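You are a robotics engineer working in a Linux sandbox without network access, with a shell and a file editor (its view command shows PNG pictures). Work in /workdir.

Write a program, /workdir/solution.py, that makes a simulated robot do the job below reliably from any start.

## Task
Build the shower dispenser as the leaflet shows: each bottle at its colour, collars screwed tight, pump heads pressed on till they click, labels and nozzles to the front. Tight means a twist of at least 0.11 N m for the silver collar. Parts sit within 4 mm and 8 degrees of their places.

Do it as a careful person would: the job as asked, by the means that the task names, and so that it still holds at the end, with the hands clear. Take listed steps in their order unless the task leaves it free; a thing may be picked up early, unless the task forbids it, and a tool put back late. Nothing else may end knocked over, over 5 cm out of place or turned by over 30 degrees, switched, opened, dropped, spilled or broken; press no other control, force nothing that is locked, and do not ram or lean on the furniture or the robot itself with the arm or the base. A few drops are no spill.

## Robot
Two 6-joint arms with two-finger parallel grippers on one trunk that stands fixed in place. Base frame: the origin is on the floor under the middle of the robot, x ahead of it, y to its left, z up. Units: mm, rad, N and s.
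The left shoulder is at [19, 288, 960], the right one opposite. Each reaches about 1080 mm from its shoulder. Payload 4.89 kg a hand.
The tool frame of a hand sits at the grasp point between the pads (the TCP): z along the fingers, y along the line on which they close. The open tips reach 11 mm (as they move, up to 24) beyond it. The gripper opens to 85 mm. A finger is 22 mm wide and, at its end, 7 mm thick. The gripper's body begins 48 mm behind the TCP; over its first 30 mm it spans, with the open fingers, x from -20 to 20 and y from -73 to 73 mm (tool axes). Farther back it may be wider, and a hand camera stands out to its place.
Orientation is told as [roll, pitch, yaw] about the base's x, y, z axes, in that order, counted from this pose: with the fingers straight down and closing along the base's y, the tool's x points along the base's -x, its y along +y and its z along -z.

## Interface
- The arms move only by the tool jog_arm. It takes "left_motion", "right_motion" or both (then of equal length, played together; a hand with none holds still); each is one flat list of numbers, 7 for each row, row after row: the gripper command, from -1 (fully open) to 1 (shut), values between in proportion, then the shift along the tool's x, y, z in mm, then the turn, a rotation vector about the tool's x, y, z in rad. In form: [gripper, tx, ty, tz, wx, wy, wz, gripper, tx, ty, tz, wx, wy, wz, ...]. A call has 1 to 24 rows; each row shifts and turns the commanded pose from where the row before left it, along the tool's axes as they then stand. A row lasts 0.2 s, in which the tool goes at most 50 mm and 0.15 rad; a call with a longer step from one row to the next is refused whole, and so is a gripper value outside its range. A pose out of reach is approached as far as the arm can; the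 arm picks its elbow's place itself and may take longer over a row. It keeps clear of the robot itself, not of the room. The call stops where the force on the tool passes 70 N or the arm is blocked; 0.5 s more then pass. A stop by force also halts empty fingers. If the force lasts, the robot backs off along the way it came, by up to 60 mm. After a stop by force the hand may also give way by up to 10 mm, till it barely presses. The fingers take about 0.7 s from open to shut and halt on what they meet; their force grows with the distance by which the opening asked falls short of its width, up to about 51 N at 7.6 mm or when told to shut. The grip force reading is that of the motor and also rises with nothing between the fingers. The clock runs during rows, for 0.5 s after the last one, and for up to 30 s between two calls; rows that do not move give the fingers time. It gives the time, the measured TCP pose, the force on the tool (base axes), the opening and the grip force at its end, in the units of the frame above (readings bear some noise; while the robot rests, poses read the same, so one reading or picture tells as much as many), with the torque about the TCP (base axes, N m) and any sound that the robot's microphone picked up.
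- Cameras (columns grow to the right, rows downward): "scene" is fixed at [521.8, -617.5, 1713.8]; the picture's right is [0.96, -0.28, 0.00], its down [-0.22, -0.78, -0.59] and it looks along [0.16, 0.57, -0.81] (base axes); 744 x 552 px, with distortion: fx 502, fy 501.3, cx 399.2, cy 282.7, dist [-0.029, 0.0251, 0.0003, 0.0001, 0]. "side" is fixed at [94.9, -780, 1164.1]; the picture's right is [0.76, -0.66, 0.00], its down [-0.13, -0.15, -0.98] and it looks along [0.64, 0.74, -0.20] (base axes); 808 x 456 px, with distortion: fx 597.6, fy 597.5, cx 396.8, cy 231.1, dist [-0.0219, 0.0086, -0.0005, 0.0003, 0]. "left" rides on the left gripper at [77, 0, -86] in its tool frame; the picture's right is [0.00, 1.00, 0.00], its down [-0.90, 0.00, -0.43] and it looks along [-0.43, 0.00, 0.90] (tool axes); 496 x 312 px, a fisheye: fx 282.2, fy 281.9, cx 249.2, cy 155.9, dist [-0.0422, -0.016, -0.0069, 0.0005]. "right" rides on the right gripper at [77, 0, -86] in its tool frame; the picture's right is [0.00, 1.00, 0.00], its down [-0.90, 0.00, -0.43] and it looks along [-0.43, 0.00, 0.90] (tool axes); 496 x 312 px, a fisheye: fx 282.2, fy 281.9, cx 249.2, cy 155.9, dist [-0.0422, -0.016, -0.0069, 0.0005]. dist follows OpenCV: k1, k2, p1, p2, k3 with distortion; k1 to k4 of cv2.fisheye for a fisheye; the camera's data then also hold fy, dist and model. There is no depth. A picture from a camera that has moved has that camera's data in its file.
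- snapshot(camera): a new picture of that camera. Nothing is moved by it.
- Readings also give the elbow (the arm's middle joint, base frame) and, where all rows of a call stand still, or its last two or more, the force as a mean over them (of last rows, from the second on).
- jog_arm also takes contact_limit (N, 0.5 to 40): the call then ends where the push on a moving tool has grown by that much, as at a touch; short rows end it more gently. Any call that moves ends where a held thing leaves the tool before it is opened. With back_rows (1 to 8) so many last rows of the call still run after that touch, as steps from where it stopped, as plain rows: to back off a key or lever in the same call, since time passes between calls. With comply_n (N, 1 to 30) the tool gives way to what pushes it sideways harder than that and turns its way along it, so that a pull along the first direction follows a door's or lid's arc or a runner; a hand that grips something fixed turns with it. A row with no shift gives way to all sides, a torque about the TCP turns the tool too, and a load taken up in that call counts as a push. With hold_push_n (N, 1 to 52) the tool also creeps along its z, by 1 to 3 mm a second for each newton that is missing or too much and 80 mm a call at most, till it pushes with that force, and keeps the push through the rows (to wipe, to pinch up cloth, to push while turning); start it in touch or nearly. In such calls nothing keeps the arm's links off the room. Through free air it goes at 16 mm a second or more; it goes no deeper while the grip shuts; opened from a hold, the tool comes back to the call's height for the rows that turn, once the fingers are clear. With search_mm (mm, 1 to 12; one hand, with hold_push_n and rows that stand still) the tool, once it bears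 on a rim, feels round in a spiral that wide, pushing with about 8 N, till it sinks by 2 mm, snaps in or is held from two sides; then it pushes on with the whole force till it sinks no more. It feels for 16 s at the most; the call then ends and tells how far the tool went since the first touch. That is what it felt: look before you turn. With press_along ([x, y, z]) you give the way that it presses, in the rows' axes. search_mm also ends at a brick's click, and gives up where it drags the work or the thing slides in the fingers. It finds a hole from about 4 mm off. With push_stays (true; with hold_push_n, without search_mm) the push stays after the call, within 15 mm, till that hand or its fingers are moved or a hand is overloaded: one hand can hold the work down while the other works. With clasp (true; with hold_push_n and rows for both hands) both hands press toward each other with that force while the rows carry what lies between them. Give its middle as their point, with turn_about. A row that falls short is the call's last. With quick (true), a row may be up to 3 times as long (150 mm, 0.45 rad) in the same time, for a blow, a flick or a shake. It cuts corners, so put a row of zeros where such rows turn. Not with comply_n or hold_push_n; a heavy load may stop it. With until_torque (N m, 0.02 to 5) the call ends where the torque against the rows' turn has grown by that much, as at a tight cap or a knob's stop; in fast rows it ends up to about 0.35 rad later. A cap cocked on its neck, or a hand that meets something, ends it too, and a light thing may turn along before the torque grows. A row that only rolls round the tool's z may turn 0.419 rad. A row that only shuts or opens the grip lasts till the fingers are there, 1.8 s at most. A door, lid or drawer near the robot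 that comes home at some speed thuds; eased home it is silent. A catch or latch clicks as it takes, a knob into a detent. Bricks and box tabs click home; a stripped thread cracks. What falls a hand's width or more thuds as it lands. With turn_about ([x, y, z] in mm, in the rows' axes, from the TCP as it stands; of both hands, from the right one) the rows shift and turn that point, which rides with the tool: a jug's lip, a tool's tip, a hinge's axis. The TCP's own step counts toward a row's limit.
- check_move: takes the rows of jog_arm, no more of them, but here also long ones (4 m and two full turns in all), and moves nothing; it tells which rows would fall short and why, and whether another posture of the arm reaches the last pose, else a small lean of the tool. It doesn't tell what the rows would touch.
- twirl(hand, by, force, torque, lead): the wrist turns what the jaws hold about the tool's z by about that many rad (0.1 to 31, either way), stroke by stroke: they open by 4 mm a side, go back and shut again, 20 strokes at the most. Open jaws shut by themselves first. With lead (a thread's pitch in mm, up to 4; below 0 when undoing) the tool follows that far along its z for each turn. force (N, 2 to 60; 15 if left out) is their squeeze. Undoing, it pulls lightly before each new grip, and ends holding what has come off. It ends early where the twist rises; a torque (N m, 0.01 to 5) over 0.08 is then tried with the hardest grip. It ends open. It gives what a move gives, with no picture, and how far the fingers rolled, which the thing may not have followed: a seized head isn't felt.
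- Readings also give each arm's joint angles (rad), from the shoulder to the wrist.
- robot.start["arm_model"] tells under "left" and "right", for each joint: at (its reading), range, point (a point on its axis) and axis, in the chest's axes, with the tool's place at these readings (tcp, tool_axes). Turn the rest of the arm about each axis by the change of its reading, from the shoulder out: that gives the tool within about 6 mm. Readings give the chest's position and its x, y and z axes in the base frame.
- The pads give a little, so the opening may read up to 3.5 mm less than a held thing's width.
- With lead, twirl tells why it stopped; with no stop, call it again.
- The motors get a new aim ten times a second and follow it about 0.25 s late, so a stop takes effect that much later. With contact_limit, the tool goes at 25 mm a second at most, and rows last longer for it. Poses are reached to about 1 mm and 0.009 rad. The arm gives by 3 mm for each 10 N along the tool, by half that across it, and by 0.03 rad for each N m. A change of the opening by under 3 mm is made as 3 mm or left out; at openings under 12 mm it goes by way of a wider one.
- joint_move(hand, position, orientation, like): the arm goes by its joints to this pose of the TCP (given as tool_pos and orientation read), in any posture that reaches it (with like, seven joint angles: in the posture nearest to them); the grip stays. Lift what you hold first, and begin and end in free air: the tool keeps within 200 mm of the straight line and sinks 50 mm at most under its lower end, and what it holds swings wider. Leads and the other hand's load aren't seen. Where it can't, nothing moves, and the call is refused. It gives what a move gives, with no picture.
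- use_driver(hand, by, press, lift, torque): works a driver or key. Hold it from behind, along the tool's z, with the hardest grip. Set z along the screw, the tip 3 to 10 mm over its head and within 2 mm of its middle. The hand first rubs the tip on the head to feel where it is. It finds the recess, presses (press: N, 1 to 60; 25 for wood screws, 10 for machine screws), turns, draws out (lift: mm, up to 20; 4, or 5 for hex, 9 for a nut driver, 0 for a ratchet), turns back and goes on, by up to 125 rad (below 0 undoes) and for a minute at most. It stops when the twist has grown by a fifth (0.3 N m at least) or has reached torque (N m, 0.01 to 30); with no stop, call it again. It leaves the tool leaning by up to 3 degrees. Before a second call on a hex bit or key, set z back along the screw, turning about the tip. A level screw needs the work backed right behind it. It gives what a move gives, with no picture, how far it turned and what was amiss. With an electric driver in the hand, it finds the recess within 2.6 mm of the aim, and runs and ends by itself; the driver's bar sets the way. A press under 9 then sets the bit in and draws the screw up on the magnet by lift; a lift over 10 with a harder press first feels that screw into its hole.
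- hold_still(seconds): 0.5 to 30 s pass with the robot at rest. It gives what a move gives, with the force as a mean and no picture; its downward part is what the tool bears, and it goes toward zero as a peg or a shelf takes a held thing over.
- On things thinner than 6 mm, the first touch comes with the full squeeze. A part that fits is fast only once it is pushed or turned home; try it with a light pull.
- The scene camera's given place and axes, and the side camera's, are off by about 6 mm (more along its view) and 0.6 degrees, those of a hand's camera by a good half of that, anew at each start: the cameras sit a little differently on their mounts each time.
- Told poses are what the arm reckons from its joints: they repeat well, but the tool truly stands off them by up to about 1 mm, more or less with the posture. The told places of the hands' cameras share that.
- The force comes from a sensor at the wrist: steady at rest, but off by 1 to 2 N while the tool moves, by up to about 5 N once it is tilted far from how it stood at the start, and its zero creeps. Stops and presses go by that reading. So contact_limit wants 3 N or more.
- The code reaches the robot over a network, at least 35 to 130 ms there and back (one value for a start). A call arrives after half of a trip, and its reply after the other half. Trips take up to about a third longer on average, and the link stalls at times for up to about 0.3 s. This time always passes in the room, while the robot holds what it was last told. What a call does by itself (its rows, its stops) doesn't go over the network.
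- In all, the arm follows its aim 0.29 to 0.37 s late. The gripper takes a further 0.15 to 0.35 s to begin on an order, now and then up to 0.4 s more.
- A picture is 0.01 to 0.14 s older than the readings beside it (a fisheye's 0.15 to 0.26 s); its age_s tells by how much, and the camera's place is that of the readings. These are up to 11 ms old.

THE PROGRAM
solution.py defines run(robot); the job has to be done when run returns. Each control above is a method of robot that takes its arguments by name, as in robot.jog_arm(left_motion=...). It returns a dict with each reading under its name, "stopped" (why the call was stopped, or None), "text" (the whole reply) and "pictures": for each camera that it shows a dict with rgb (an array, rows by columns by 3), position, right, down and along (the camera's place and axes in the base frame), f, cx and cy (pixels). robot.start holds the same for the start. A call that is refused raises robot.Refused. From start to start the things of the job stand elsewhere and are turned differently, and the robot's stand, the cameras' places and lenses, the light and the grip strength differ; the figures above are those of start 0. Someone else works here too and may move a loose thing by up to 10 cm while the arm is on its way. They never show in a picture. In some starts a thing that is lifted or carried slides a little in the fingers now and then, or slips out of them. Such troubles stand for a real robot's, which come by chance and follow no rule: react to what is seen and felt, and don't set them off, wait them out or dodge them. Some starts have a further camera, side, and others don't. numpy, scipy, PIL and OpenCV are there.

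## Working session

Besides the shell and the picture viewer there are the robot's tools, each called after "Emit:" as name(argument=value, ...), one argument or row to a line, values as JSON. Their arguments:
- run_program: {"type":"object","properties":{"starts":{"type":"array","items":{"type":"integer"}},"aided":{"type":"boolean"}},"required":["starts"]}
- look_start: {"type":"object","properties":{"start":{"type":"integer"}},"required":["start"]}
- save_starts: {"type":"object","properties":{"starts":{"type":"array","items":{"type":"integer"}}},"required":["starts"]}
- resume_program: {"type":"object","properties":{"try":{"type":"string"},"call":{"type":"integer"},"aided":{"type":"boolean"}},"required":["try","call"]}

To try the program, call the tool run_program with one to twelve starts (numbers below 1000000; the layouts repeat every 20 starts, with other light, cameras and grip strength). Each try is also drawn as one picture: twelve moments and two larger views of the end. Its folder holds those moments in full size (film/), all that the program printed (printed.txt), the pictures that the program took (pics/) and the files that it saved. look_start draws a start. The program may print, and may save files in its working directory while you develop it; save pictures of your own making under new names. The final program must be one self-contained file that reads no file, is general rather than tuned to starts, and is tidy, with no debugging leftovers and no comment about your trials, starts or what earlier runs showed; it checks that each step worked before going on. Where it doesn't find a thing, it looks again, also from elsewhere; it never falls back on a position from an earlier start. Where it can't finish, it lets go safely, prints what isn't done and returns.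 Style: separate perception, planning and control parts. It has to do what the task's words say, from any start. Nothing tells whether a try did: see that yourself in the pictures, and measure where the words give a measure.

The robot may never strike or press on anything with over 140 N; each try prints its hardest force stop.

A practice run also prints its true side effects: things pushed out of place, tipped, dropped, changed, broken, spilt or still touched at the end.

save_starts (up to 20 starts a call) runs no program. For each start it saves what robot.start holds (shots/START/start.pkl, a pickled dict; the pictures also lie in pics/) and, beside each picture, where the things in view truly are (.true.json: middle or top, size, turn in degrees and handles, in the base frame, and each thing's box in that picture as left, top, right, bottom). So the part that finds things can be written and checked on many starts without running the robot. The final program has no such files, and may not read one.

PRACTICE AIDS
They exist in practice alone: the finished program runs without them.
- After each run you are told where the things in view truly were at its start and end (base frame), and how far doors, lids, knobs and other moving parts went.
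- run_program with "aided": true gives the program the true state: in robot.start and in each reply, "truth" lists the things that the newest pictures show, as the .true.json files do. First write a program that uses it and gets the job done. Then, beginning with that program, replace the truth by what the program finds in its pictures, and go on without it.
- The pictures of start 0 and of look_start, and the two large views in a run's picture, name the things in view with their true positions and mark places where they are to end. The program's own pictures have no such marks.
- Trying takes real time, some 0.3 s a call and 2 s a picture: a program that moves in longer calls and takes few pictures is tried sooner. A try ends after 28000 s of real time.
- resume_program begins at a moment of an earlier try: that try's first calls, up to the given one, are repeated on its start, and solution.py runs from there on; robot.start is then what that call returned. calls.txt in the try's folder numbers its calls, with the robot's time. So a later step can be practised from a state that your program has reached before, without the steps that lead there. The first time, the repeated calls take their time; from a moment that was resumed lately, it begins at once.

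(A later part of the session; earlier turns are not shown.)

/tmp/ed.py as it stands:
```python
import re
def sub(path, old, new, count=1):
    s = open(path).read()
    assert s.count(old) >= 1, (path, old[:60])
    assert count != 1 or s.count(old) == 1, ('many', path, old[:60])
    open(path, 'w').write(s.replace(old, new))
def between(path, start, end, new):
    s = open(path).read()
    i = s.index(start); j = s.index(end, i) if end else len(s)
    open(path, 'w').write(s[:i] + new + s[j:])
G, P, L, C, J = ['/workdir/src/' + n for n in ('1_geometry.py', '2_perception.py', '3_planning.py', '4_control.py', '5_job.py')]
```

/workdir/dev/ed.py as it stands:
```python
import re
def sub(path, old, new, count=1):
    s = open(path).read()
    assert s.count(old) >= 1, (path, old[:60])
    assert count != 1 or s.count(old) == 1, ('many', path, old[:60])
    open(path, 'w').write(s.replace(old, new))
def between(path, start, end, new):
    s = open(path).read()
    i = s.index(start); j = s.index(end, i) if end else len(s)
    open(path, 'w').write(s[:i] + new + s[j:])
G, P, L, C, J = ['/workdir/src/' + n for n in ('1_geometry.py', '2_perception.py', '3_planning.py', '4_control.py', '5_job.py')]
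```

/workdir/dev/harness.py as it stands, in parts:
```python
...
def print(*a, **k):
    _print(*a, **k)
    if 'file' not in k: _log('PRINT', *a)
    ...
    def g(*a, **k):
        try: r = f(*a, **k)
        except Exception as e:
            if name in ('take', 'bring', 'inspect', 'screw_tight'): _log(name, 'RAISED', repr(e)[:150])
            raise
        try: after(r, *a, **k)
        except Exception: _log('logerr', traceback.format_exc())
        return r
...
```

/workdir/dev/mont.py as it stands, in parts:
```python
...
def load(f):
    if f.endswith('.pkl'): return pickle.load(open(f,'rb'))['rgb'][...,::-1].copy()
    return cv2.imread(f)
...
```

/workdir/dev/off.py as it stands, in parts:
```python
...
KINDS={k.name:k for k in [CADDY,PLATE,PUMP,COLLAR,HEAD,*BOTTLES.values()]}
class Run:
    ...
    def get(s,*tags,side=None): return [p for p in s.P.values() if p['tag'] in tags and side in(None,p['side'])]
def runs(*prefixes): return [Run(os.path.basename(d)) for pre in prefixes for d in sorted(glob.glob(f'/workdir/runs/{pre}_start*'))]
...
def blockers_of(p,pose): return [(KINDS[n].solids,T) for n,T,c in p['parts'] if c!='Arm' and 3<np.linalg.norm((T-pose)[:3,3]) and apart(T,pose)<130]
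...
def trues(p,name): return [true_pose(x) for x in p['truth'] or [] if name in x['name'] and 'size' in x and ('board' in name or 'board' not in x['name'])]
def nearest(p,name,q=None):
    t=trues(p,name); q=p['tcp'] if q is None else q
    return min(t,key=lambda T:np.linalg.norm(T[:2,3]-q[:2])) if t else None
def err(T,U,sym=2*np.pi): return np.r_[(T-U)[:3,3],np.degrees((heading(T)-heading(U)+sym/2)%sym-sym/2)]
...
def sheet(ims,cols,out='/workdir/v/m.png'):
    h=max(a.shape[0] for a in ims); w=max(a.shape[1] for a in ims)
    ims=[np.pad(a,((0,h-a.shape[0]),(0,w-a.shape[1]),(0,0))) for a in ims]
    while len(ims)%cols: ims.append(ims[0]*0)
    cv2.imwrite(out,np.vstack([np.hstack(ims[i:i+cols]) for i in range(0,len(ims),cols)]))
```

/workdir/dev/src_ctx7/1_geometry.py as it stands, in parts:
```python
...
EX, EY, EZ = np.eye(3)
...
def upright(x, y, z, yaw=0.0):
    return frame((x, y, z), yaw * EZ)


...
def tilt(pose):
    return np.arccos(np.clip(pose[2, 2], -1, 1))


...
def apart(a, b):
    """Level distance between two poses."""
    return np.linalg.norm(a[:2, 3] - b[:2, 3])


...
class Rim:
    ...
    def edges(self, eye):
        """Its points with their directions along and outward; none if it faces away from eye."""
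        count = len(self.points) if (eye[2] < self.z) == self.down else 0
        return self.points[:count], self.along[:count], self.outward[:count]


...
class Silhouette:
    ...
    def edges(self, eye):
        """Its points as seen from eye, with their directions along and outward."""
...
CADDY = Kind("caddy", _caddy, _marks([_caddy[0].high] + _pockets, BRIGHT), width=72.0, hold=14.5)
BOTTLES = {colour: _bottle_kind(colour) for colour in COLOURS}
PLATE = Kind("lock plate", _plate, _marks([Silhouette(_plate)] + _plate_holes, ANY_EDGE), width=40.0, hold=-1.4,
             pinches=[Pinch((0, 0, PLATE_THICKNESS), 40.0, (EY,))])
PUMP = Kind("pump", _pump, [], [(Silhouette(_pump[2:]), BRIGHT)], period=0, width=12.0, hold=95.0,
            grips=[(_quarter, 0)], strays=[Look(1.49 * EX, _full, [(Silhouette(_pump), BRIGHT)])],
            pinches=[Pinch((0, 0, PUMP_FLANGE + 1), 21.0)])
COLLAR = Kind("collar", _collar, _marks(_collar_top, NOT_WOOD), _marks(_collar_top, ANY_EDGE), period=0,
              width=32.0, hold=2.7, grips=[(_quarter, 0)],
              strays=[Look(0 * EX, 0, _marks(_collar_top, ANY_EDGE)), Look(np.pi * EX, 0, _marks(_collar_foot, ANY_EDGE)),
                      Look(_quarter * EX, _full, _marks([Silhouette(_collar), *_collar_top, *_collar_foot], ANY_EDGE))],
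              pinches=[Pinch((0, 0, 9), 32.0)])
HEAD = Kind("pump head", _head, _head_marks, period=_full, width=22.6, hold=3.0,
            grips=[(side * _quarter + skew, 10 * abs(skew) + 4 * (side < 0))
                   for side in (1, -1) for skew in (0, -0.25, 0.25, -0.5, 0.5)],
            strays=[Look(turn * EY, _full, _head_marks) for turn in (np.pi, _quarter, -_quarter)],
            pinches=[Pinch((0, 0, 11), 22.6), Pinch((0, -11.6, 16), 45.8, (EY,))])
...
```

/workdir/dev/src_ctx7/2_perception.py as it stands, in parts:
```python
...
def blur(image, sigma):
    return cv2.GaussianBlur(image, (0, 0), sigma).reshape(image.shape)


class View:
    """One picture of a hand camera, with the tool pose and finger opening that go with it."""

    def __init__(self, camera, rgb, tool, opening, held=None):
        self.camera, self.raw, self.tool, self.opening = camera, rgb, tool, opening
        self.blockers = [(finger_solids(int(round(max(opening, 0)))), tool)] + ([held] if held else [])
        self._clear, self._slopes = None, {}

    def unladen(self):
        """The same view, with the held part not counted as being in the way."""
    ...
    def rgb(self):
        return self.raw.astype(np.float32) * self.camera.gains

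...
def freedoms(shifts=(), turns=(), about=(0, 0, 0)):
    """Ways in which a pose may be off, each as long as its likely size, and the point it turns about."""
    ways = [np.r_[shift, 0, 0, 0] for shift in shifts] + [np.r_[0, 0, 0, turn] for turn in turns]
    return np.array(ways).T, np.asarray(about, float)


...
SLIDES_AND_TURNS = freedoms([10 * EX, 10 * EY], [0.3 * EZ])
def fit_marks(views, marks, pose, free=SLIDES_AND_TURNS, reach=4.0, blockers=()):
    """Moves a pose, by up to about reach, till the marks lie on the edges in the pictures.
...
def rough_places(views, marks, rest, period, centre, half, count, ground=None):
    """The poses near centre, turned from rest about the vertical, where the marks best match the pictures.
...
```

View /workdir/v/m.png

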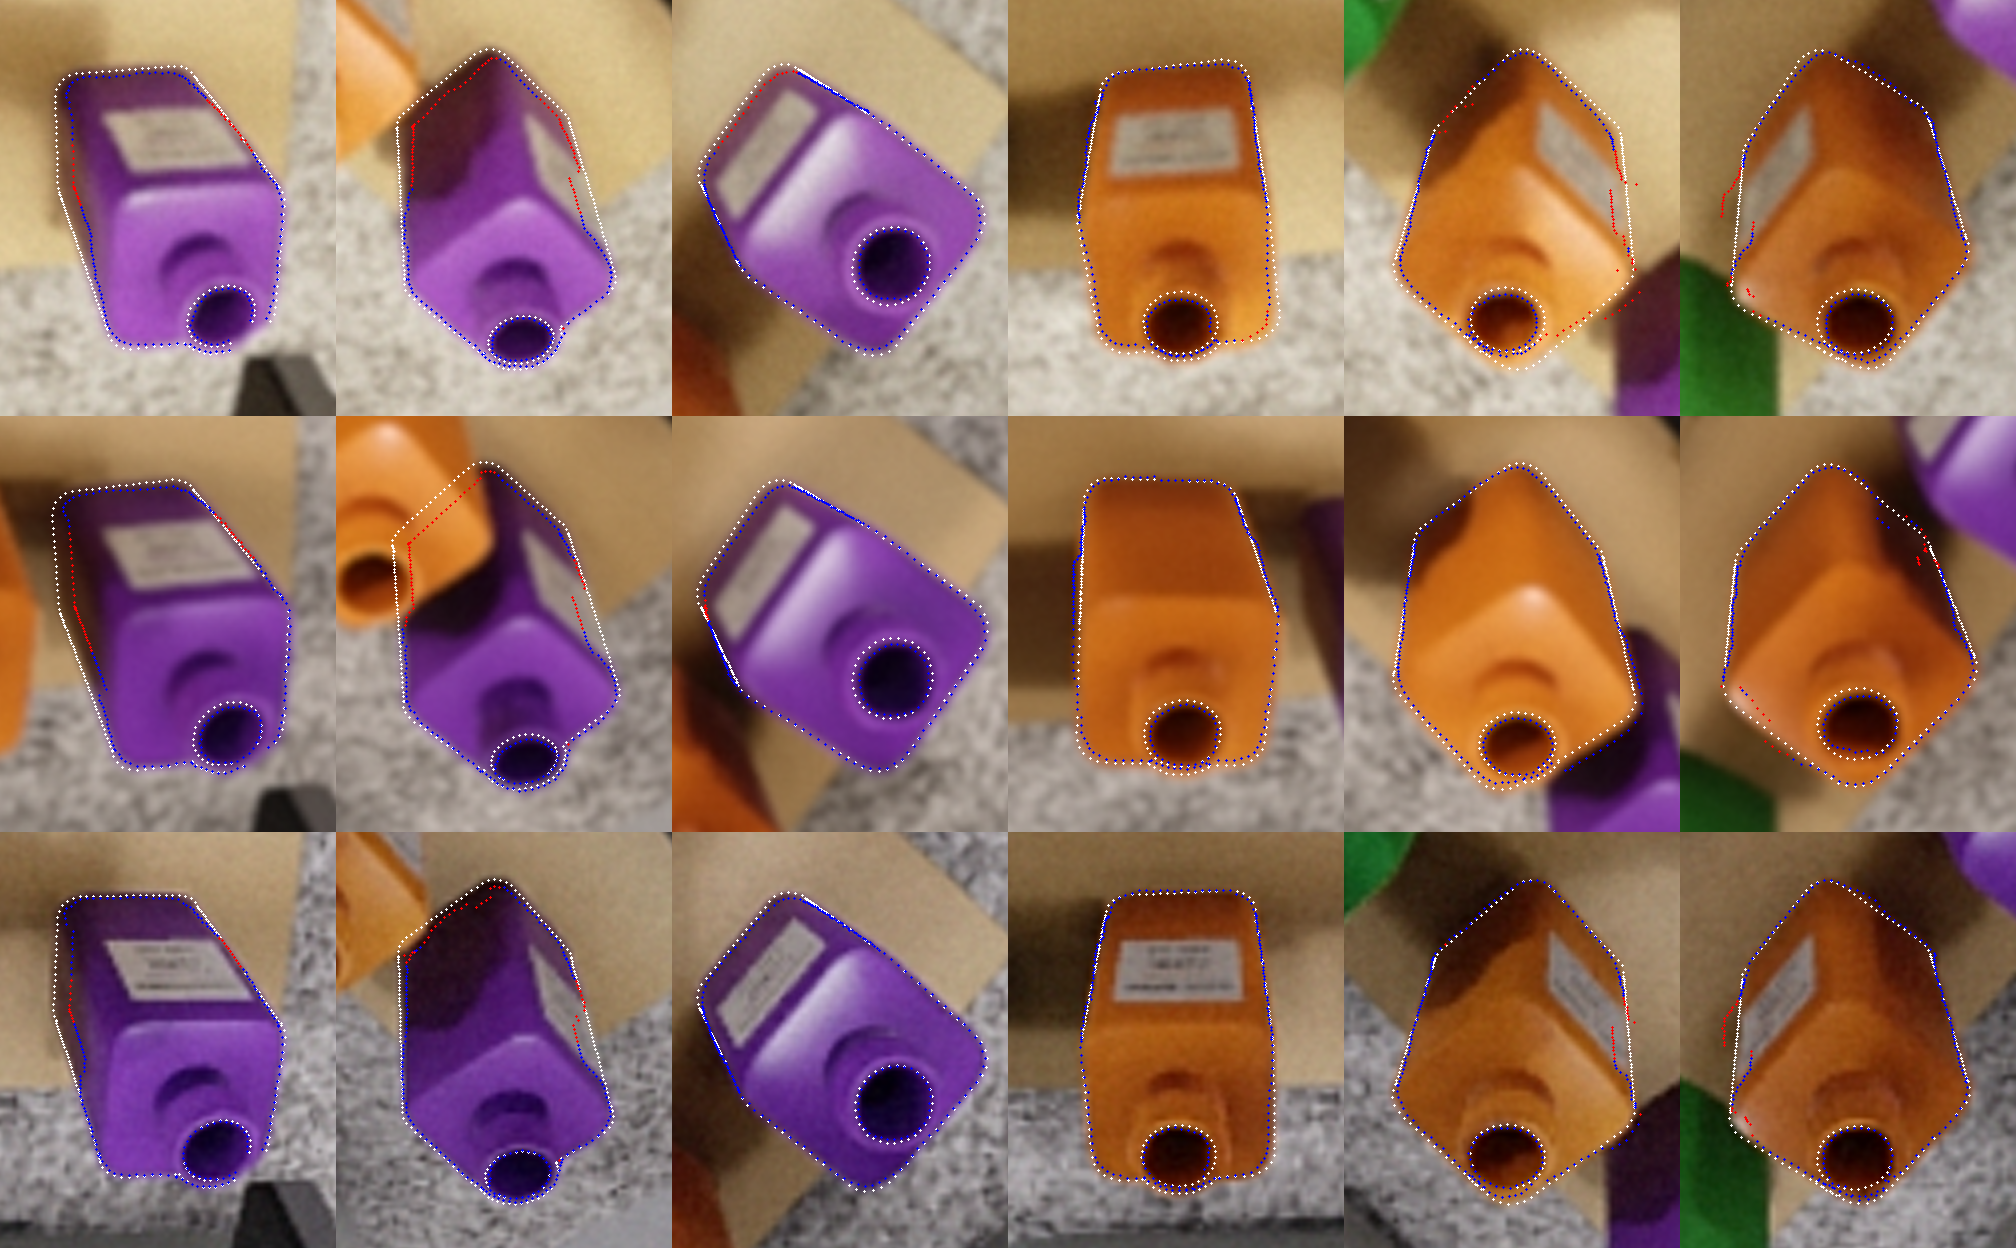

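```bash
cd /workdir && cat > dev/soft.py <<'E'
exec(open('/workdir/dev/off.py').read())
def softness(rgb):
    light=rgb.mean(-1).astype(np.float32)
    fine,coarse=(np.hypot(*np.gradient(blur(light,s))) for s in (0.8,2.0))
    strongest=(coarse>np.percentile(coarse,97))
    ratio=np.median(cv2.dilate(fine,np.ones((3,3)))[strongest]/cv2.dilate(coarse,np.ones((3,3)))[strongest])
    return np.sqrt(max((4-0.64*ratio**2)/(ratio**2-1),0))
if __name__=='__main__':
  out=[]
  for r in runs(*sys.argv[1:]):
    s=r.name[:3]+'_'+r.name[-2:]
    for side in ('left','right'):
        v=[softness(p['rgb']) for p in r.P.values() if p['side']==side][:12]
        s+=f" {np.median(v):.2f}±{np.std(v):.2f}"
    out.append(s)
  for i in range(0,len(out),4): print(' | '.join(out[i:i+4]))
E
python dev/soft.py 020 017 009 011
```

```text
020_75 1.14±0.02 0.96±0.02 | 020_76 0.70±0.03 1.08±0.04 | 020_77 0.81±0.02 1.06±0.04 | 020_78 0.91±0.02 0.79±0.04
020_79 0.81±0.03 0.62±0.03 | 020_80 1.20±0.01 0.80±0.03 | 020_81 0.66±0.03 0.63±0.05 | 020_82 0.65±0.03 0.78±0.04
017_59 0.71±0.02 0.66±0.02 | 017_62 0.90±0.03 0.97±0.04 | 017_64 0.76±0.03 0.81±0.03 | 017_65 0.83±0.03 0.83±0.03
017_67 1.17±0.03 0.57±0.03 | 017_68 0.88±0.03 0.55±0.07 | 017_69 1.21±0.02 0.78±0.08 | 017_70 0.74±0.02 0.89±0.04
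017_71 0.94±0.03 0.84±0.04 | 017_72 0.84±0.05 0.86±0.04 | 017_73 0.76±0.05 0.86±0.04 | 017_74 1.09±0.02 0.62±0.03
009_41 0.97±0.02 0.61±0.03 | 009_42 0.64±0.03 0.84±0.04 | 009_43 0.81±0.03 0.79±0.04 | 009_44 0.78±0.03 0.75±0.04
009_45 0.64±0.02 0.72±0.03 | 009_46 0.78±0.05 0.59±0.04 | 009_47 0.56±0.04 1.16±0.03 | 009_48 0.91±0.03 0.71±0.06
009_49 0.82±0.02 0.98±0.07 | 009_50 0.59±0.03 0.76±0.02 | 011_34 0.85±0.03 0.91±0.03 | 011_44 0.78±0.03 0.74±0.04
011_46 0.78±0.05 0.62±0.04 | 011_47 0.57±0.04 1.15±0.03 | 011_50 0.59±0.03 0.77±0.04 | 011_51 0.61±0.02 0.60±0.05
```

Emit:
save_starts(
  starts=[100,101,102,103,104,105,106,107,108,109,110,111,112,113,114,115,116,117,118,119],
)

```text
shots/100: start.pkl, pics/000_scene.true.json, pics/000_right.true.json, pics/000_left.true.json, pics/000_side.true.json
shots/101: start.pkl, pics/000_scene.true.json, pics/000_right.true.json, pics/000_left.true.json, pics/000_side.true.json
shots/102: start.pkl, pics/000_scene.true.json, pics/000_right.true.json, pics/000_left.true.json, pics/000_side.true.json
shots/103: start.pkl, pics/000_scene.true.json, pics/000_right.true.json, pics/000_left.true.json, pics/000_side.true.json
shots/104: start.pkl, pics/000_scene.true.json, pics/000_right.true.json, pics/000_left.true.json, pics/000_side.true.json
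shots/105: start.pkl, pics/000_scene.true.json, pics/000_right.true.json, pics/000_left.true.json, pics/000_side.true.json
shots/106: start.pkl, pics/000_scene.true.json, pics/000_right.true.json, pics/000_left.true.json, pics/000_side.true.json
shots/107: start.pkl, pics/000_scene.true.json, pics/000_right.true.json, pics/000_left.true.json, pics/000_side.true.json
shots/108: start.pkl, pics/000_scene.true.json, pics/000_right.true.json, pics/000_left.true.json, pics/000_side.true.json
shots/109: start.pkl, pics/000_scene.true.json, pics/000_right.true.json, pics/000_left.true.json, pics/000_side.true.json
shots/110: start.pkl, pics/000_scene.true.json, pics/000_right.true.json, pics/000_left.true.json, pics/000_side.true.json
shots/111: start.pkl, pics/000_scene.true.json, pics/000_right.true.json, pics/000_left.true.json, pics/000_side.true.json
shots/112: start.pkl, pics/000_scene.true.json, pics/000_right.true.json, pics/000_left.true.json, pics/000_side.true.json
shots/113: start.pkl, pics/000_scene.true.json, pics/000_right.true.json, pics/000_left.true.json, pics/000_side.true.json
shots/114: start.pkl, pics/000_scene.true.json, pics/000_right.true.json, pics/000_left.true.json, pics/000_side.true.json
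shots/115: start.pkl, pics/000_scene.true.json, pics/000_right.true.json, pics/000_left.true.json, pics/000_side.true.json
shots/116: start.pkl, pics/000_scene.true.json, pics/000_right.true.json, pics/000_left.true.json, pics/000_side.true.json
shots/117: start.pkl, pics/000_scene.true.json, pics/000_right.true.json, pics/000_left.true.json, pics/000_side.true.json
shots/118: start.pkl, pics/000_scene.true.json, pics/000_right.true.json, pics/000_left.true.json, pics/000_side.true.json
shots/119: start.pkl, pics/000_scene.true.json, pics/000_right.true.json, pics/000_left.true.json, pics/000_side.true.json
```

Emit:
save_starts(
  starts=[120,121,122,123,124,125,126,127,128,129,130,131,132,133,134,135,136,137,138,139],
)

```text
shots/120: start.pkl, pics/000_scene.true.json, pics/000_right.true.json, pics/000_left.true.json, pics/000_side.true.json
shots/121: start.pkl, pics/000_scene.true.json, pics/000_right.true.json, pics/000_left.true.json, pics/000_side.true.json
shots/122: start.pkl, pics/000_scene.true.json, pics/000_right.true.json, pics/000_left.true.json, pics/000_side.true.json
shots/123: start.pkl, pics/000_scene.true.json, pics/000_right.true.json, pics/000_left.true.json, pics/000_side.true.json
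shots/124: start.pkl, pics/000_scene.true.json, pics/000_right.true.json, pics/000_left.true.json, pics/000_side.true.json
shots/125: start.pkl, pics/000_scene.true.json, pics/000_right.true.json, pics/000_left.true.json, pics/000_side.true.json
shots/126: start.pkl, pics/000_scene.true.json, pics/000_right.true.json, pics/000_left.true.json, pics/000_side.true.json
shots/127: start.pkl, pics/000_scene.true.json, pics/000_right.true.json, pics/000_left.true.json, pics/000_side.true.json
shots/128: start.pkl, pics/000_scene.true.json, pics/000_right.true.json, pics/000_left.true.json, pics/000_side.true.json
shots/129: start.pkl, pics/000_scene.true.json, pics/000_right.true.json, pics/000_left.true.json, pics/000_side.true.json
shots/130: start.pkl, pics/000_scene.true.json, pics/000_right.true.json, pics/000_left.true.json, pics/000_side.true.json
shots/131: start.pkl, pics/000_scene.true.json, pics/000_right.true.json, pics/000_left.true.json, pics/000_side.true.json
shots/132: start.pkl, pics/000_scene.true.json, pics/000_right.true.json, pics/000_left.true.json, pics/000_side.true.json
shots/133: start.pkl, pics/000_scene.true.json, pics/000_right.true.json, pics/000_left.true.json, pics/000_side.true.json
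shots/134: start.pkl, pics/000_scene.true.json, pics/000_right.true.json, pics/000_left.true.json, pics/000_side.true.json
shots/135: start.pkl, pics/000_scene.true.json, pics/000_right.true.json, pics/000_left.true.json, pics/000_side.true.json
shots/136: start.pkl, pics/000_scene.true.json, pics/000_right.true.json, pics/000_left.true.json, pics/000_side.true.json
shots/137: start.pkl, pics/000_scene.true.json, pics/000_right.true.json, pics/000_left.true.json, pics/000_side.true.json
shots/138: start.pkl, pics/000_scene.true.json, pics/000_right.true.json, pics/000_left.true.json, pics/000_side.true.json
shots/139: start.pkl, pics/000_scene.true.json, pics/000_right.true.json, pics/000_left.true.json, pics/000_side.true.json
```

Emit:
save_starts(
  starts=[140,141,142,143,144,145,146,147,148,149,150,151,152,153,154,155,156,157,158,159],
)

```text
shots/140: start.pkl, pics/000_scene.true.json, pics/000_right.true.json, pics/000_left.true.json, pics/000_side.true.json
shots/141: start.pkl, pics/000_scene.true.json, pics/000_right.true.json, pics/000_left.true.json, pics/000_side.true.json
shots/142: start.pkl, pics/000_scene.true.json, pics/000_right.true.json, pics/000_left.true.json, pics/000_side.true.json
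shots/143: start.pkl, pics/000_scene.true.json, pics/000_right.true.json, pics/000_left.true.json, pics/000_side.true.json
shots/144: start.pkl, pics/000_scene.true.json, pics/000_right.true.json, pics/000_left.true.json, pics/000_side.true.json
shots/145: start.pkl, pics/000_scene.true.json, pics/000_right.true.json, pics/000_left.true.json, pics/000_side.true.json
shots/146: start.pkl, pics/000_scene.true.json, pics/000_right.true.json, pics/000_left.true.json, pics/000_side.true.json
shots/147: start.pkl, pics/000_scene.true.json, pics/000_right.true.json, pics/000_left.true.json, pics/000_side.true.json
shots/148: start.pkl, pics/000_scene.true.json, pics/000_right.true.json, pics/000_left.true.json, pics/000_side.true.json
shots/149: start.pkl, pics/000_scene.true.json, pics/000_right.true.json, pics/000_left.true.json, pics/000_side.true.json
shots/150: start.pkl, pics/000_scene.true.json, pics/000_right.true.json, pics/000_left.true.json, pics/000_side.true.json
shots/151: start.pkl, pics/000_scene.true.json, pics/000_right.true.json, pics/000_left.true.json, pics/000_side.true.json
shots/152: start.pkl, pics/000_scene.true.json, pics/000_right.true.json, pics/000_left.true.json, pics/000_side.true.json
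shots/153: start.pkl, pics/000_scene.true.json, pics/000_right.true.json, pics/000_left.true.json, pics/000_side.true.json
shots/154: start.pkl, pics/000_scene.true.json, pics/000_right.true.json, pics/000_left.true.json, pics/000_side.true.json
shots/155: start.pkl, pics/000_scene.true.json, pics/000_right.true.json, pics/000_left.true.json, pics/000_side.true.json
shots/156: start.pkl, pics/000_scene.true.json, pics/000_right.true.json, pics/000_left.true.json, pics/000_side.true.json
shots/157: start.pkl, pics/000_scene.true.json, pics/000_right.true.json, pics/000_left.true.json, pics/000_side.true.json
shots/158: start.pkl, pics/000_scene.true.json, pics/000_right.true.json, pics/000_left.true.json, pics/000_side.true.json
shots/159: start.pkl, pics/000_scene.true.json, pics/000_right.true.json, pics/000_left.true.json, pics/000_side.true.json
```

Emit:
save_starts(
  starts=[160,161,162,163,164,165,166,167,168,169,170,171,172,173,174,175,176,177,178,179],
)

```text
shots/160: start.pkl, pics/000_scene.true.json, pics/000_right.true.json, pics/000_left.true.json, pics/000_side.true.json
shots/161: start.pkl, pics/000_scene.true.json, pics/000_right.true.json, pics/000_left.true.json, pics/000_side.true.json
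shots/162: start.pkl, pics/000_scene.true.json, pics/000_right.true.json, pics/000_left.true.json, pics/000_side.true.json
shots/163: start.pkl, pics/000_scene.true.json, pics/000_right.true.json, pics/000_left.true.json, pics/000_side.true.json
shots/164: start.pkl, pics/000_scene.true.json, pics/000_right.true.json, pics/000_left.true.json, pics/000_side.true.json
shots/165: start.pkl, pics/000_scene.true.json, pics/000_right.true.json, pics/000_left.true.json, pics/000_side.true.json
shots/166: start.pkl, pics/000_scene.true.json, pics/000_right.true.json, pics/000_left.true.json, pics/000_side.true.json
shots/167: start.pkl, pics/000_scene.true.json, pics/000_right.true.json, pics/000_left.true.json, pics/000_side.true.json
shots/168: start.pkl, pics/000_scene.true.json, pics/000_right.true.json, pics/000_left.true.json, pics/000_side.true.json
shots/169: start.pkl, pics/000_scene.true.json, pics/000_right.true.json, pics/000_left.true.json, pics/000_side.true.json
shots/170: start.pkl, pics/000_scene.true.json, pics/000_right.true.json, pics/000_left.true.json, pics/000_side.true.json
shots/171: start.pkl, pics/000_scene.true.json, pics/000_right.true.json, pics/000_left.true.json, pics/000_side.true.json
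shots/172: start.pkl, pics/000_scene.true.json, pics/000_right.true.json, pics/000_left.true.json, pics/000_side.true.json
shots/173: start.pkl, pics/000_scene.true.json, pics/000_right.true.json, pics/000_left.true.json, pics/000_side.true.json
shots/174: start.pkl, pics/000_scene.true.json, pics/000_right.true.json, pics/000_left.true.json, pics/000_side.true.json
shots/175: start.pkl, pics/000_scene.true.json, pics/000_right.true.json, pics/000_left.true.json, pics/000_side.true.json
shots/176: start.pkl, pics/000_scene.true.json, pics/000_right.true.json, pics/000_left.true.json, pics/000_side.true.json
shots/177: start.pkl, pics/000_scene.true.json, pics/000_right.true.json, pics/000_left.true.json, pics/000_side.true.json
shots/178: start.pkl, pics/000_scene.true.json, pics/000_right.true.json, pics/000_left.true.json, pics/000_side.true.json
shots/179: start.pkl, pics/000_scene.true.json, pics/000_right.true.json, pics/000_left.true.json, pics/000_side.true.json
```

```bash
cd /workdir && cat > dev/extremes.py <<'E'
exec(open('/workdir/dev/soft.py').read().split("if __name__")[0])
rows=[]
for d in glob.glob('/workdir/shots/*'):
    n=int(os.path.basename(d)); s=pickle.load(open(d+'/start.pkl','rb'))
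    for side in ('left','right'):
        a=s['pictures'][side]['rgb']; f=a.astype(np.float32); g=f.mean(-1)
        hp=f-blur(f,1.0); noise=np.percentile(np.abs(hp[...,0]-hp[...,1]),50)
        sel=(g>np.percentile(g,50)); med=np.median((f/(g[...,None]+1))[sel],axis=0)
        rows.append((n,side=='right',softness(a),np.median(g),np.mean(g>250),noise,med[0]-med[2],med[1]-1))
R=np.array(rows); print(len(R))
for k,name in enumerate(('soft','light','clip','noise','warm','green'),2):
    o=np.argsort(R[:,k]); f=lambda i:f"{int(R[i,0])}{'LR'[int(R[i,1])]}:{R[i,k]:.2f}"
    print(name,'median %.2f'%np.median(R[:,k]),'low',*map(f,o[:5]),'high',*map(f,o[-12:]))
E
python dev/extremes.py
```

```text
200
soft median 0.85 low 133L:0.58 144L:0.58 104L:0.58 109L:0.59 106R:0.60 high 152R:1.16 136L:1.17 148L:1.17 171L:1.18 126R:1.19 117R:1.21 143R:1.22 168L:1.22 141R:1.23 163L:1.24 12R:1.26 157R:1.34
light median 144.67 low 148L:106.33 163L:111.67 129L:113.00 158R:114.00 119L:114.33 high 150R:172.67 121L:172.67 160R:174.33 136R:175.00 152R:181.33 156R:181.67 154R:187.33 112R:187.33 169R:188.00 1R:188.67 135R:189.00 153R:190.00
clip median 0.00 low 3L:0.00 3R:0.00 158L:0.00 158R:0.00 138L:0.00 high 155R:0.00 132L:0.01 154R:0.01 160R:0.01 153R:0.01 156R:0.01 112R:0.01 169R:0.01 171L:0.02 135R:0.02 121L:0.03 1R:0.06
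noise median 0.47 low 14R:0.33 132R:0.34 174L:0.34 19R:0.34 140L:0.34 high 124L:0.79 144R:0.81 143R:0.82 172R:0.82 1R:0.83 106R:0.83 19L:0.84 131R:0.84 134L:0.84 167L:0.84 152L:0.85 175L:0.86
warm median 0.07 low 113L:-0.05 121R:-0.04 15L:-0.03 179L:-0.03 7L:-0.03 high 149L:0.14 100R:0.15 102R:0.15 139L:0.16 6L:0.16 179R:0.16 164L:0.17 128R:0.18 17L:0.18 117L:0.19 128L:0.22 148L:0.26
green median -0.01 low 148L:-0.03 139L:-0.02 169L:-0.02 144L:-0.02 121R:-0.02 high 151L:0.00 101R:0.00 7L:0.00 116R:0.00 115R:0.01 162L:0.01 107R:0.01 133R:0.01 101L:0.01 155R:0.01 4R:0.01 179L:0.01
```

```bash
cd /workdir
cat > /tmp/a.py <<'E'
exec(open('/workdir/dev/soft.py').read().split("if __name__")[0])
def rl(rgb,gamma,n,target=.65):
    s=np.sqrt(max(softness(rgb)**2-target**2,1e-2)); lin=(rgb.astype(np.float32)/255+.01)**gamma; est=lin.copy()
    for _ in range(n): est*=blur(lin/blur(est,s),s)
    return np.clip((est**(1/gamma)-.01)*255,0,255)
ims=[]
for name,n,box in (('020_start75',16,(130,110,370,215)),('020_start80',None,None)):
    r=Run(name); p=r[n] if n else r.get('fit_bottles')[0]; x0,y0,x1,y1=130,100,370,215
    for f in (lambda a:a,lambda a:rl(a,1,8),lambda a:rl(a,2.2,4),lambda a:rl(a,2.2,10)):
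        t=time.time(); a=f(p['rgb']); print(name,round(softness(a),2),round(time.time()-t,3))
        ims.append(cv2.resize(np.ascontiguousarray(a[y0:y1,x0:x1,::-1]).astype(np.uint8),None,fx=3,fy=3,interpolation=cv2.INTER_CUBIC))
sheet(ims[::4][:1]+ims[1:4]+ims[4:5]+ims[7:8],2)
E
python /tmp/a.py
```

```text
020_start75 1.14 0.013
020_start75 0.79 0.05
020_start75 0.86 0.032
020_start75 0.73 0.031
020_start80 1.2 0.009
020_start80 0.83 0.04
020_start80 0.92 0.024
020_start80 0.78 0.034
```

View /workdir/v/m.png

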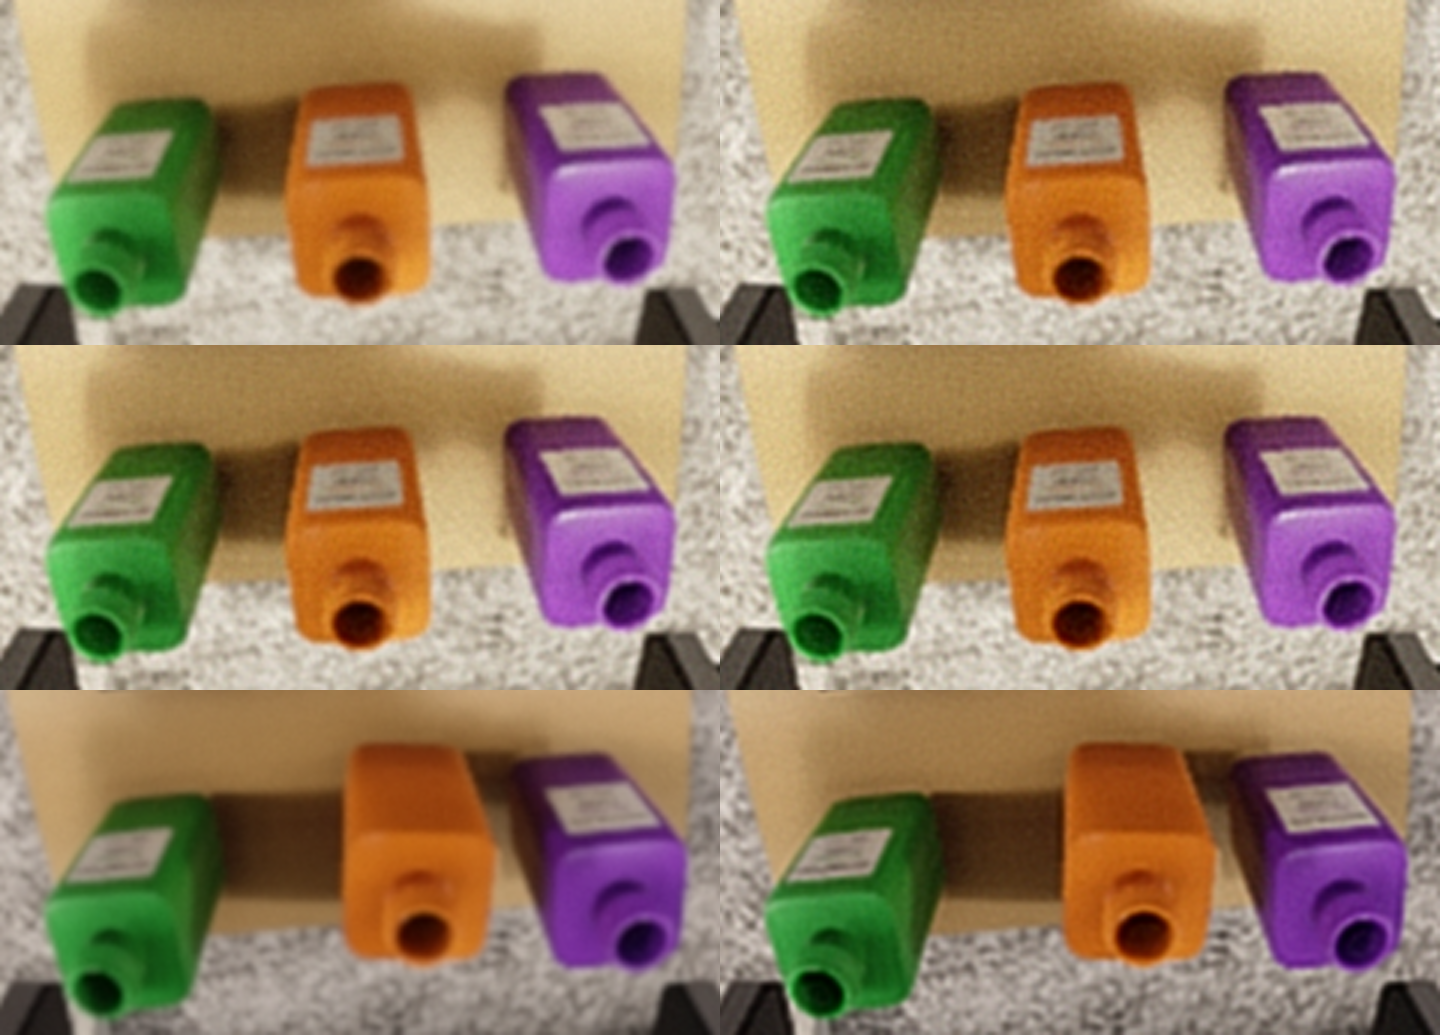

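```bash
cd /workdir && ls runs/020_start79 | sed 's/^[0-9]*_//' | sort | uniq -c | sort -rn | head -30 | tr '\n' ' '; cat > dev/bench.py <<'E'
#!/usr/bin/env python
# dev/bench.py VARIANT_CODE : supports / errors of the standard fits on recorded aided runs, soft cameras apart
exec(open('/workdir/dev/off.py').read())
from multiprocessing import Pool
cv2.setNumThreads(1)
def softness0(rgb):
    light=rgb.mean(-1).astype(np.float32)
    fine,coarse=(np.hypot(*np.gradient(blur(light,s))) for s in (0.8,2.0))
    strongest=(coarse>np.percentile(coarse,97))
    ratio=np.median(cv2.dilate(fine,np.ones((3,3)))[strongest]/cv2.dilate(coarse,np.ones((3,3)))[strongest])
    return np.sqrt(max((4-0.64*ratio**2)/(ratio**2-1),0))
exec(sys.argv[1] if len(sys.argv)>1 else '')
KEY={'pump':'white pump','pump head':'head','lock plate':'plate'}
def tr(p,kind,q): return nearest(p,KEY.get(kind.name,kind.name.split()[0]),q)
def one(name):
    r=Run(name); out=[]; soft={s:softness0([p for p in r.P.values() if p['side']==s][2]['rgb']) for s in ('left','right')}
    def add(key,p,f,T,kind):
        e=err(f.pose,T,kind.period or 1e-9) if T is not None else np.zeros(4)
        out.append((key,soft[p['side']],f.support,np.hypot(*e[:2]),abs(e[3]),name,p['n']))
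    def fit(ps,kind,T,marks=None,free=SLIDES_AND_TURNS,reach=4.,block=True):
        return fit_marks([p['v'] for p in ps],marks or kind.marks,T,free,reach,blockers_of(ps[-1],T) if block else ())
    for tag,kinds in (('fit_bottles',list(BOTTLES.values())),('fit_pumps',[COLLAR,HEAD])):
        ps=r.get(tag)[:3]
        if len(ps)<3 or not ps[0]['truth']: continue
        views=[p['v'] for p in ps]; z=ps[0]['counter']+8; B=min(ps[0]['boards'],key=lambda b:apart(b,ps[0]['tool']))
        for kind in kinds:
            Ts=trues(ps[0],KEY.get(kind.name,kind.name.split()[0])); short=kind.name.split()[-1]
            for q in rough_places(views,kind.marks,upright(0,0,z),kind.period,B[:3,3],(140,190),len(Ts)+2):
                f=fit(ps,kind,q,reach=6.,block=tag=='fit_pumps'); T=min(Ts,key=lambda T:apart(T,f.pose),default=None)
                if T is not None and apart(T,f.pose)<5: add('survey '+short,ps[0],f,T,kind)
                elif f.edges>60 and (T is None or apart(T,f.pose)>30): add('survey '+short+' FALSE',ps[0],f,None,kind)
    for p in r.P.values():
        t=p['tag'].split('-')
        if not p['truth'] or len(t)!=2: continue
        stage={'fit_bottles':list(BOTTLES.values()),'fit_plate':[PLATE],'fit_pumps':[PUMP],'fit_collars':[COLLAR],'fit_heads':[HEAD]}.get(t[0])
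        if not stage: continue
        def near(kinds,carrier=None):
            c=[(KINDS[n],T) for n,T,cc in p['parts'] if KINDS[n] in kinds and cc!='Arm' and (carrier is None or cc==carrier)]
            return min(c,key=lambda e:apart(e[1],p['tool']),default=(None,None))
        def go(key,kind,T,**k):
            if kind is None or tilt(T)>.05: return
            U=tr(p,kind,T[:3,3])
            if U is None or apart(U,T)>4 or abs(U[2,3]-T[2,3])>5: return
            f=fit([p],kind,T,**k)
            if f.edges: add(key,p,f,U,kind)
        if t[1]=='take' and stage!=[PUMP]: go('take '+stage[0].name.split()[-1],*near(stage))
        if t[1]=='aim':
            go('aim caddy',*near([CADDY]))
            below={'fit_pumps':list(BOTTLES.values()),'fit_collars':[PUMP],'fit_heads':[COLLAR]}.get(t[0])
            if below:
                k,T=near(below,'Part')
                if k: go('aim top '+k.name.split()[-1],k,T,marks=k.top,free=freedoms([1.5*EX,1.5*EY]),reach=2.5)
        if t[1]=='inspect':
            k,T=near(stage,'Part')
            if k: go('seated '+k.name.split()[-1],k,T,marks=k.top if k is PUMP else k.marks)
    return out
if __name__=='__main__':
    names=[os.path.basename(d) for pre in (sys.argv[2:] or ('017','020','011')) for d in sorted(glob.glob(f'/workdir/runs/{pre}_start*'))]
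    with Pool(2) as pool: rows=sum(pool.map(one,names),[])
    pickle.dump(rows,open('/tmp/bench.pkl','wb'))
    for key in sorted({r[0] for r in rows}):
        s=f'{key:20s}'
        for lo,hi in ((0,1.0),(1.0,9)):
            a=np.array([r[2:5] for r in rows if r[0]==key and lo<r[1]<=hi])
            if not len(a): continue
            s+=f' | n{len(a):3d} max {a[:,0].max():.2f} med {np.median(a[:,0]):.2f}' if 'FALSE' in key else f' | n{len(a):3d} min {a[:,0].min():.2f} p10 {np.percentile(a[:,0],10):.2f} med {np.median(a[:,0]):.2f} xy {np.mean(a[:,1]):.2f}/{a[:,1].max():.1f} yaw {np.mean(a[:,2]):.1f}'
        print(s)
E
time python dev/bench.py
```

```text
     12 survey.pkl       4 fit_pumps-aim.pkl       4 fit_bottles-aim.pkl       3 fit_pumps.pkl       3 fit_pumps-take.pkl       3 fit_pumps-take-lies_between_fingers.pkl       3 fit_pumps-slide_caddy-find_again.pkl       3 fit_pumps-inspect.pkl       3 fit_pumps-aim-find_again.pkl       3 fit_heads-true_up-inspect.pkl       3 fit_heads-take.pkl       3 fit_heads-take-lies_between_fingers.pkl       3 fit_heads-aim.pkl       3 fit_collars-take.pkl       3 fit_collars-take-lies_between_fingers.pkl       3 fit_collars-aim.pkl       3 fit_bottles.pkl       3 fit_bottles-take.pkl       3 fit_bottles-take-lies_between_fingers.pkl       3 fit_bottles-slide_caddy-find_again.pkl       3 fit_bottles-inspect.pkl       3 fit_bottles-aim-find_again.pkl       2 fit_bottles-find_label.pkl       1 solution.py       1 set_out_caddy.pkl       1 set_out_caddy-take.pkl       1 set_out_caddy-take-lies_between_fingers.pkl       1 printed.txt       1 pics       1 log.txt aim caddy            | n274 min 0.55 p10 0.86 med 0.96 xy 0.77/3.6 yaw 0.3 | n 63 min 0.74 p10 0.84 med 0.94 xy 0.70/1.8 yaw 0.3
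aim top bottle       | n 64 min 0.76 p10 0.84 med 0.94 xy 0.64/2.0 yaw 1.0 | n  9 min 0.72 p10 0.75 med 0.85 xy 1.08/1.6 yaw 0.7
aim top collar       | n 59 min 0.72 p10 0.81 med 0.86 xy 0.64/1.6 yaw 0.0 | n 25 min 0.54 p10 0.58 med 0.66 xy 0.91/1.7 yaw 0.0
aim top pump         | n 63 min 0.70 p10 0.81 med 0.87 xy 0.77/1.6 yaw 0.0 | n  9 min 0.76 p10 0.76 med 0.81 xy 0.99/1.2 yaw 0.0
seated bottle        | n 62 min 0.50 p10 0.69 med 0.84 xy 0.75/2.4 yaw 0.7 | n 13 min 0.46 p10 0.58 med 0.74 xy 0.80/1.4 yaw 1.9
seated plate         | n 20 min 0.71 p10 0.75 med 0.80 xy 0.61/1.4 yaw 0.3 | n  4 min 0.71 p10 0.71 med 0.71 xy 0.89/1.1 yaw 0.3
seated pump          | n 63 min 0.52 p10 0.67 med 0.77 xy 0.73/2.0 yaw 0.0 | n  9 min 0.52 p10 0.59 med 0.65 xy 0.71/1.1 yaw 0.0
survey bottle        | n 63 min 0.65 p10 0.67 med 0.72 xy 0.88/2.3 yaw 1.5 | n 15 min 0.55 p10 0.57 med 0.64 xy 0.74/1.5 yaw 2.1
survey bottle FALSE  | n 93 max 0.25 med 0.16 | n 22 max 0.22 med 0.16
survey collar        | n 63 min 0.72 p10 0.80 med 0.83 xy 0.75/2.0 yaw 0.0 | n  9 min 0.75 p10 0.76 med 0.78 xy 0.70/1.0 yaw 0.0
survey collar FALSE  | n 36 max 0.24 med 0.19 | n  5 max 0.19 med 0.18
survey head          | n 63 min 0.86 p10 0.89 med 0.93 xy 0.68/1.3 yaw 0.5 | n  9 min 0.85 p10 0.85 med 0.91 xy 0.60/1.1 yaw 0.3
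survey head FALSE    | n  3 max 0.45 med 0.34 | n  1 max 0.28 med 0.28
take bottle          | n 63 min 0.68 p10 0.78 med 0.87 xy 0.85/2.8 yaw 0.6 | n 14 min 0.62 p10 0.68 med 0.84 xy 0.89/1.8 yaw 0.6
take collar          | n 63 min 0.63 p10 0.69 med 0.76 xy 0.95/2.5 yaw 0.0 | n  8 min 0.54 p10 0.60 med 0.70 xy 0.90/1.2 yaw 0.0
take head            | n 59 min 0.76 p10 0.86 med 0.90 xy 0.74/1.8 yaw 0.4 | n 15 min 0.74 p10 0.83 med 0.86 xy 0.82/1.7 yaw 0.3
take plate           | n 21 min 0.86 p10 0.87 med 0.92 xy 0.96/2.0 yaw 0.2 | n  4 min 0.81 p10 0.82 med 0.87 xy 1.06/1.8 yaw 0.3
real	1m8.823s
user	1m37.467s
sys	0m2.917s
```

```bash
cd /workdir && python - <<'E'
import sys; sys.path.insert(0,'dev')
from ed import *
sub(P,'''class View:
    """One picture''','''def softness(rgb):
    """The width, in pixels, of the blur on a picture's strongest edges."""
    fine, coarse = (cv2.dilate(np.hypot(*np.gradient(blur(rgb.mean(-1), sigma))), np.ones((3, 3))) for sigma in (0.8, 2.0))
    strongest = coarse > np.percentile(coarse, 96)
    ratio = np.median(fine[strongest] / coarse[strongest])
    return np.sqrt(np.clip((2.0 ** 2 - (0.8 * ratio) ** 2) / max(ratio ** 2 - 1, 0.1), 0, 2.5))


def sharpened(rgb, target=0.65):
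    """A picture whose blur is taken back to about target (Richardson-Lucy, in linear light)."""
    excess = np.sqrt(max(softness(rgb) ** 2 - target ** 2, 0.01))
    seen = sharp = (rgb.astype(np.float32) / 255 + 0.01) ** 2.2
    for _ in range(8):
        sharp = sharp * blur(seen / blur(sharp, excess), excess)
    return 255 * np.clip(sharp ** (1 / 2.2) - 0.01, 0, 1)


class View:
    """One picture''')
sub(P,"self._clear, self._slopes = None, {}","self._sharp, self._clear, self._slopes = None, None, {}")
sub(P,"        return self.raw.astype(np.float32) * self.camera.gains","""        if self._sharp is None:
            self._sharp = sharpened(self.raw)
        return self._sharp * self.camera.gains""")
E
python dev/bench.py
```

```text
aim caddy            | n274 min 0.55 p10 0.86 med 0.96 xy 0.77/3.6 yaw 0.3 | n 63 min 0.78 p10 0.87 med 0.95 xy 0.67/1.6 yaw 0.3
aim top bottle       | n 64 min 0.82 p10 0.91 med 0.97 xy 0.61/1.8 yaw 1.0 | n  9 min 0.86 p10 0.87 med 0.97 xy 0.78/1.2 yaw 0.7
aim top collar       | n 59 min 0.76 p10 0.85 med 0.88 xy 0.63/1.6 yaw 0.0 | n 25 min 0.47 p10 0.61 med 0.73 xy 0.90/2.1 yaw 0.0
aim top pump         | n 63 min 0.71 p10 0.85 med 0.90 xy 0.77/1.6 yaw 0.0 | n  9 min 0.86 p10 0.87 med 0.89 xy 0.95/1.2 yaw 0.0
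seated bottle        | n 62 min 0.54 p10 0.72 med 0.89 xy 0.73/1.9 yaw 0.5 | n 13 min 0.64 p10 0.67 med 0.95 xy 0.74/1.3 yaw 0.8
seated plate         | n 20 min 0.74 p10 0.79 med 0.82 xy 0.62/1.3 yaw 0.3 | n  4 min 0.80 p10 0.80 med 0.82 xy 0.89/1.0 yaw 0.4
seated pump          | n 63 min 0.56 p10 0.71 med 0.80 xy 0.73/2.0 yaw 0.0 | n  9 min 0.67 p10 0.71 med 0.81 xy 0.81/1.0 yaw 0.0
survey bottle        | n 63 min 0.67 p10 0.71 med 0.75 xy 0.84/2.2 yaw 1.2 | n 15 min 0.69 p10 0.71 med 0.77 xy 0.58/1.2 yaw 1.1
survey bottle FALSE  | n 95 max 0.28 med 0.16 | n 22 max 0.26 med 0.16
survey collar        | n 63 min 0.81 p10 0.84 med 0.88 xy 0.74/1.9 yaw 0.0 | n  9 min 0.90 p10 0.90 med 0.91 xy 0.68/0.9 yaw 0.0
survey collar FALSE  | n 37 max 0.25 med 0.19 | n  5 max 0.20 med 0.19
survey head          | n 63 min 0.88 p10 0.90 med 0.93 xy 0.68/1.3 yaw 0.5 | n  9 min 0.88 p10 0.89 med 0.93 xy 0.59/1.0 yaw 0.3
survey head FALSE    | n  3 max 0.52 med 0.35 | n  1 max 0.29 med 0.29
take bottle          | n 63 min 0.70 p10 0.79 med 0.89 xy 0.80/2.7 yaw 0.6 | n 14 min 0.74 p10 0.80 med 0.91 xy 0.69/1.2 yaw 0.5
take collar          | n 63 min 0.69 p10 0.73 med 0.79 xy 0.94/2.5 yaw 0.0 | n  8 min 0.71 p10 0.76 med 0.85 xy 0.87/1.1 yaw 0.0
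take head            | n 59 min 0.75 p10 0.88 med 0.90 xy 0.73/1.7 yaw 0.3 | n 15 min 0.76 p10 0.86 med 0.89 xy 0.80/1.7 yaw 0.3
take plate           | n 21 min 0.83 p10 0.87 med 0.94 xy 0.99/1.9 yaw 0.2 | n  4 min 0.80 p10 0.81 med 0.85 xy 1.08/2.2 yaw 0.3
```

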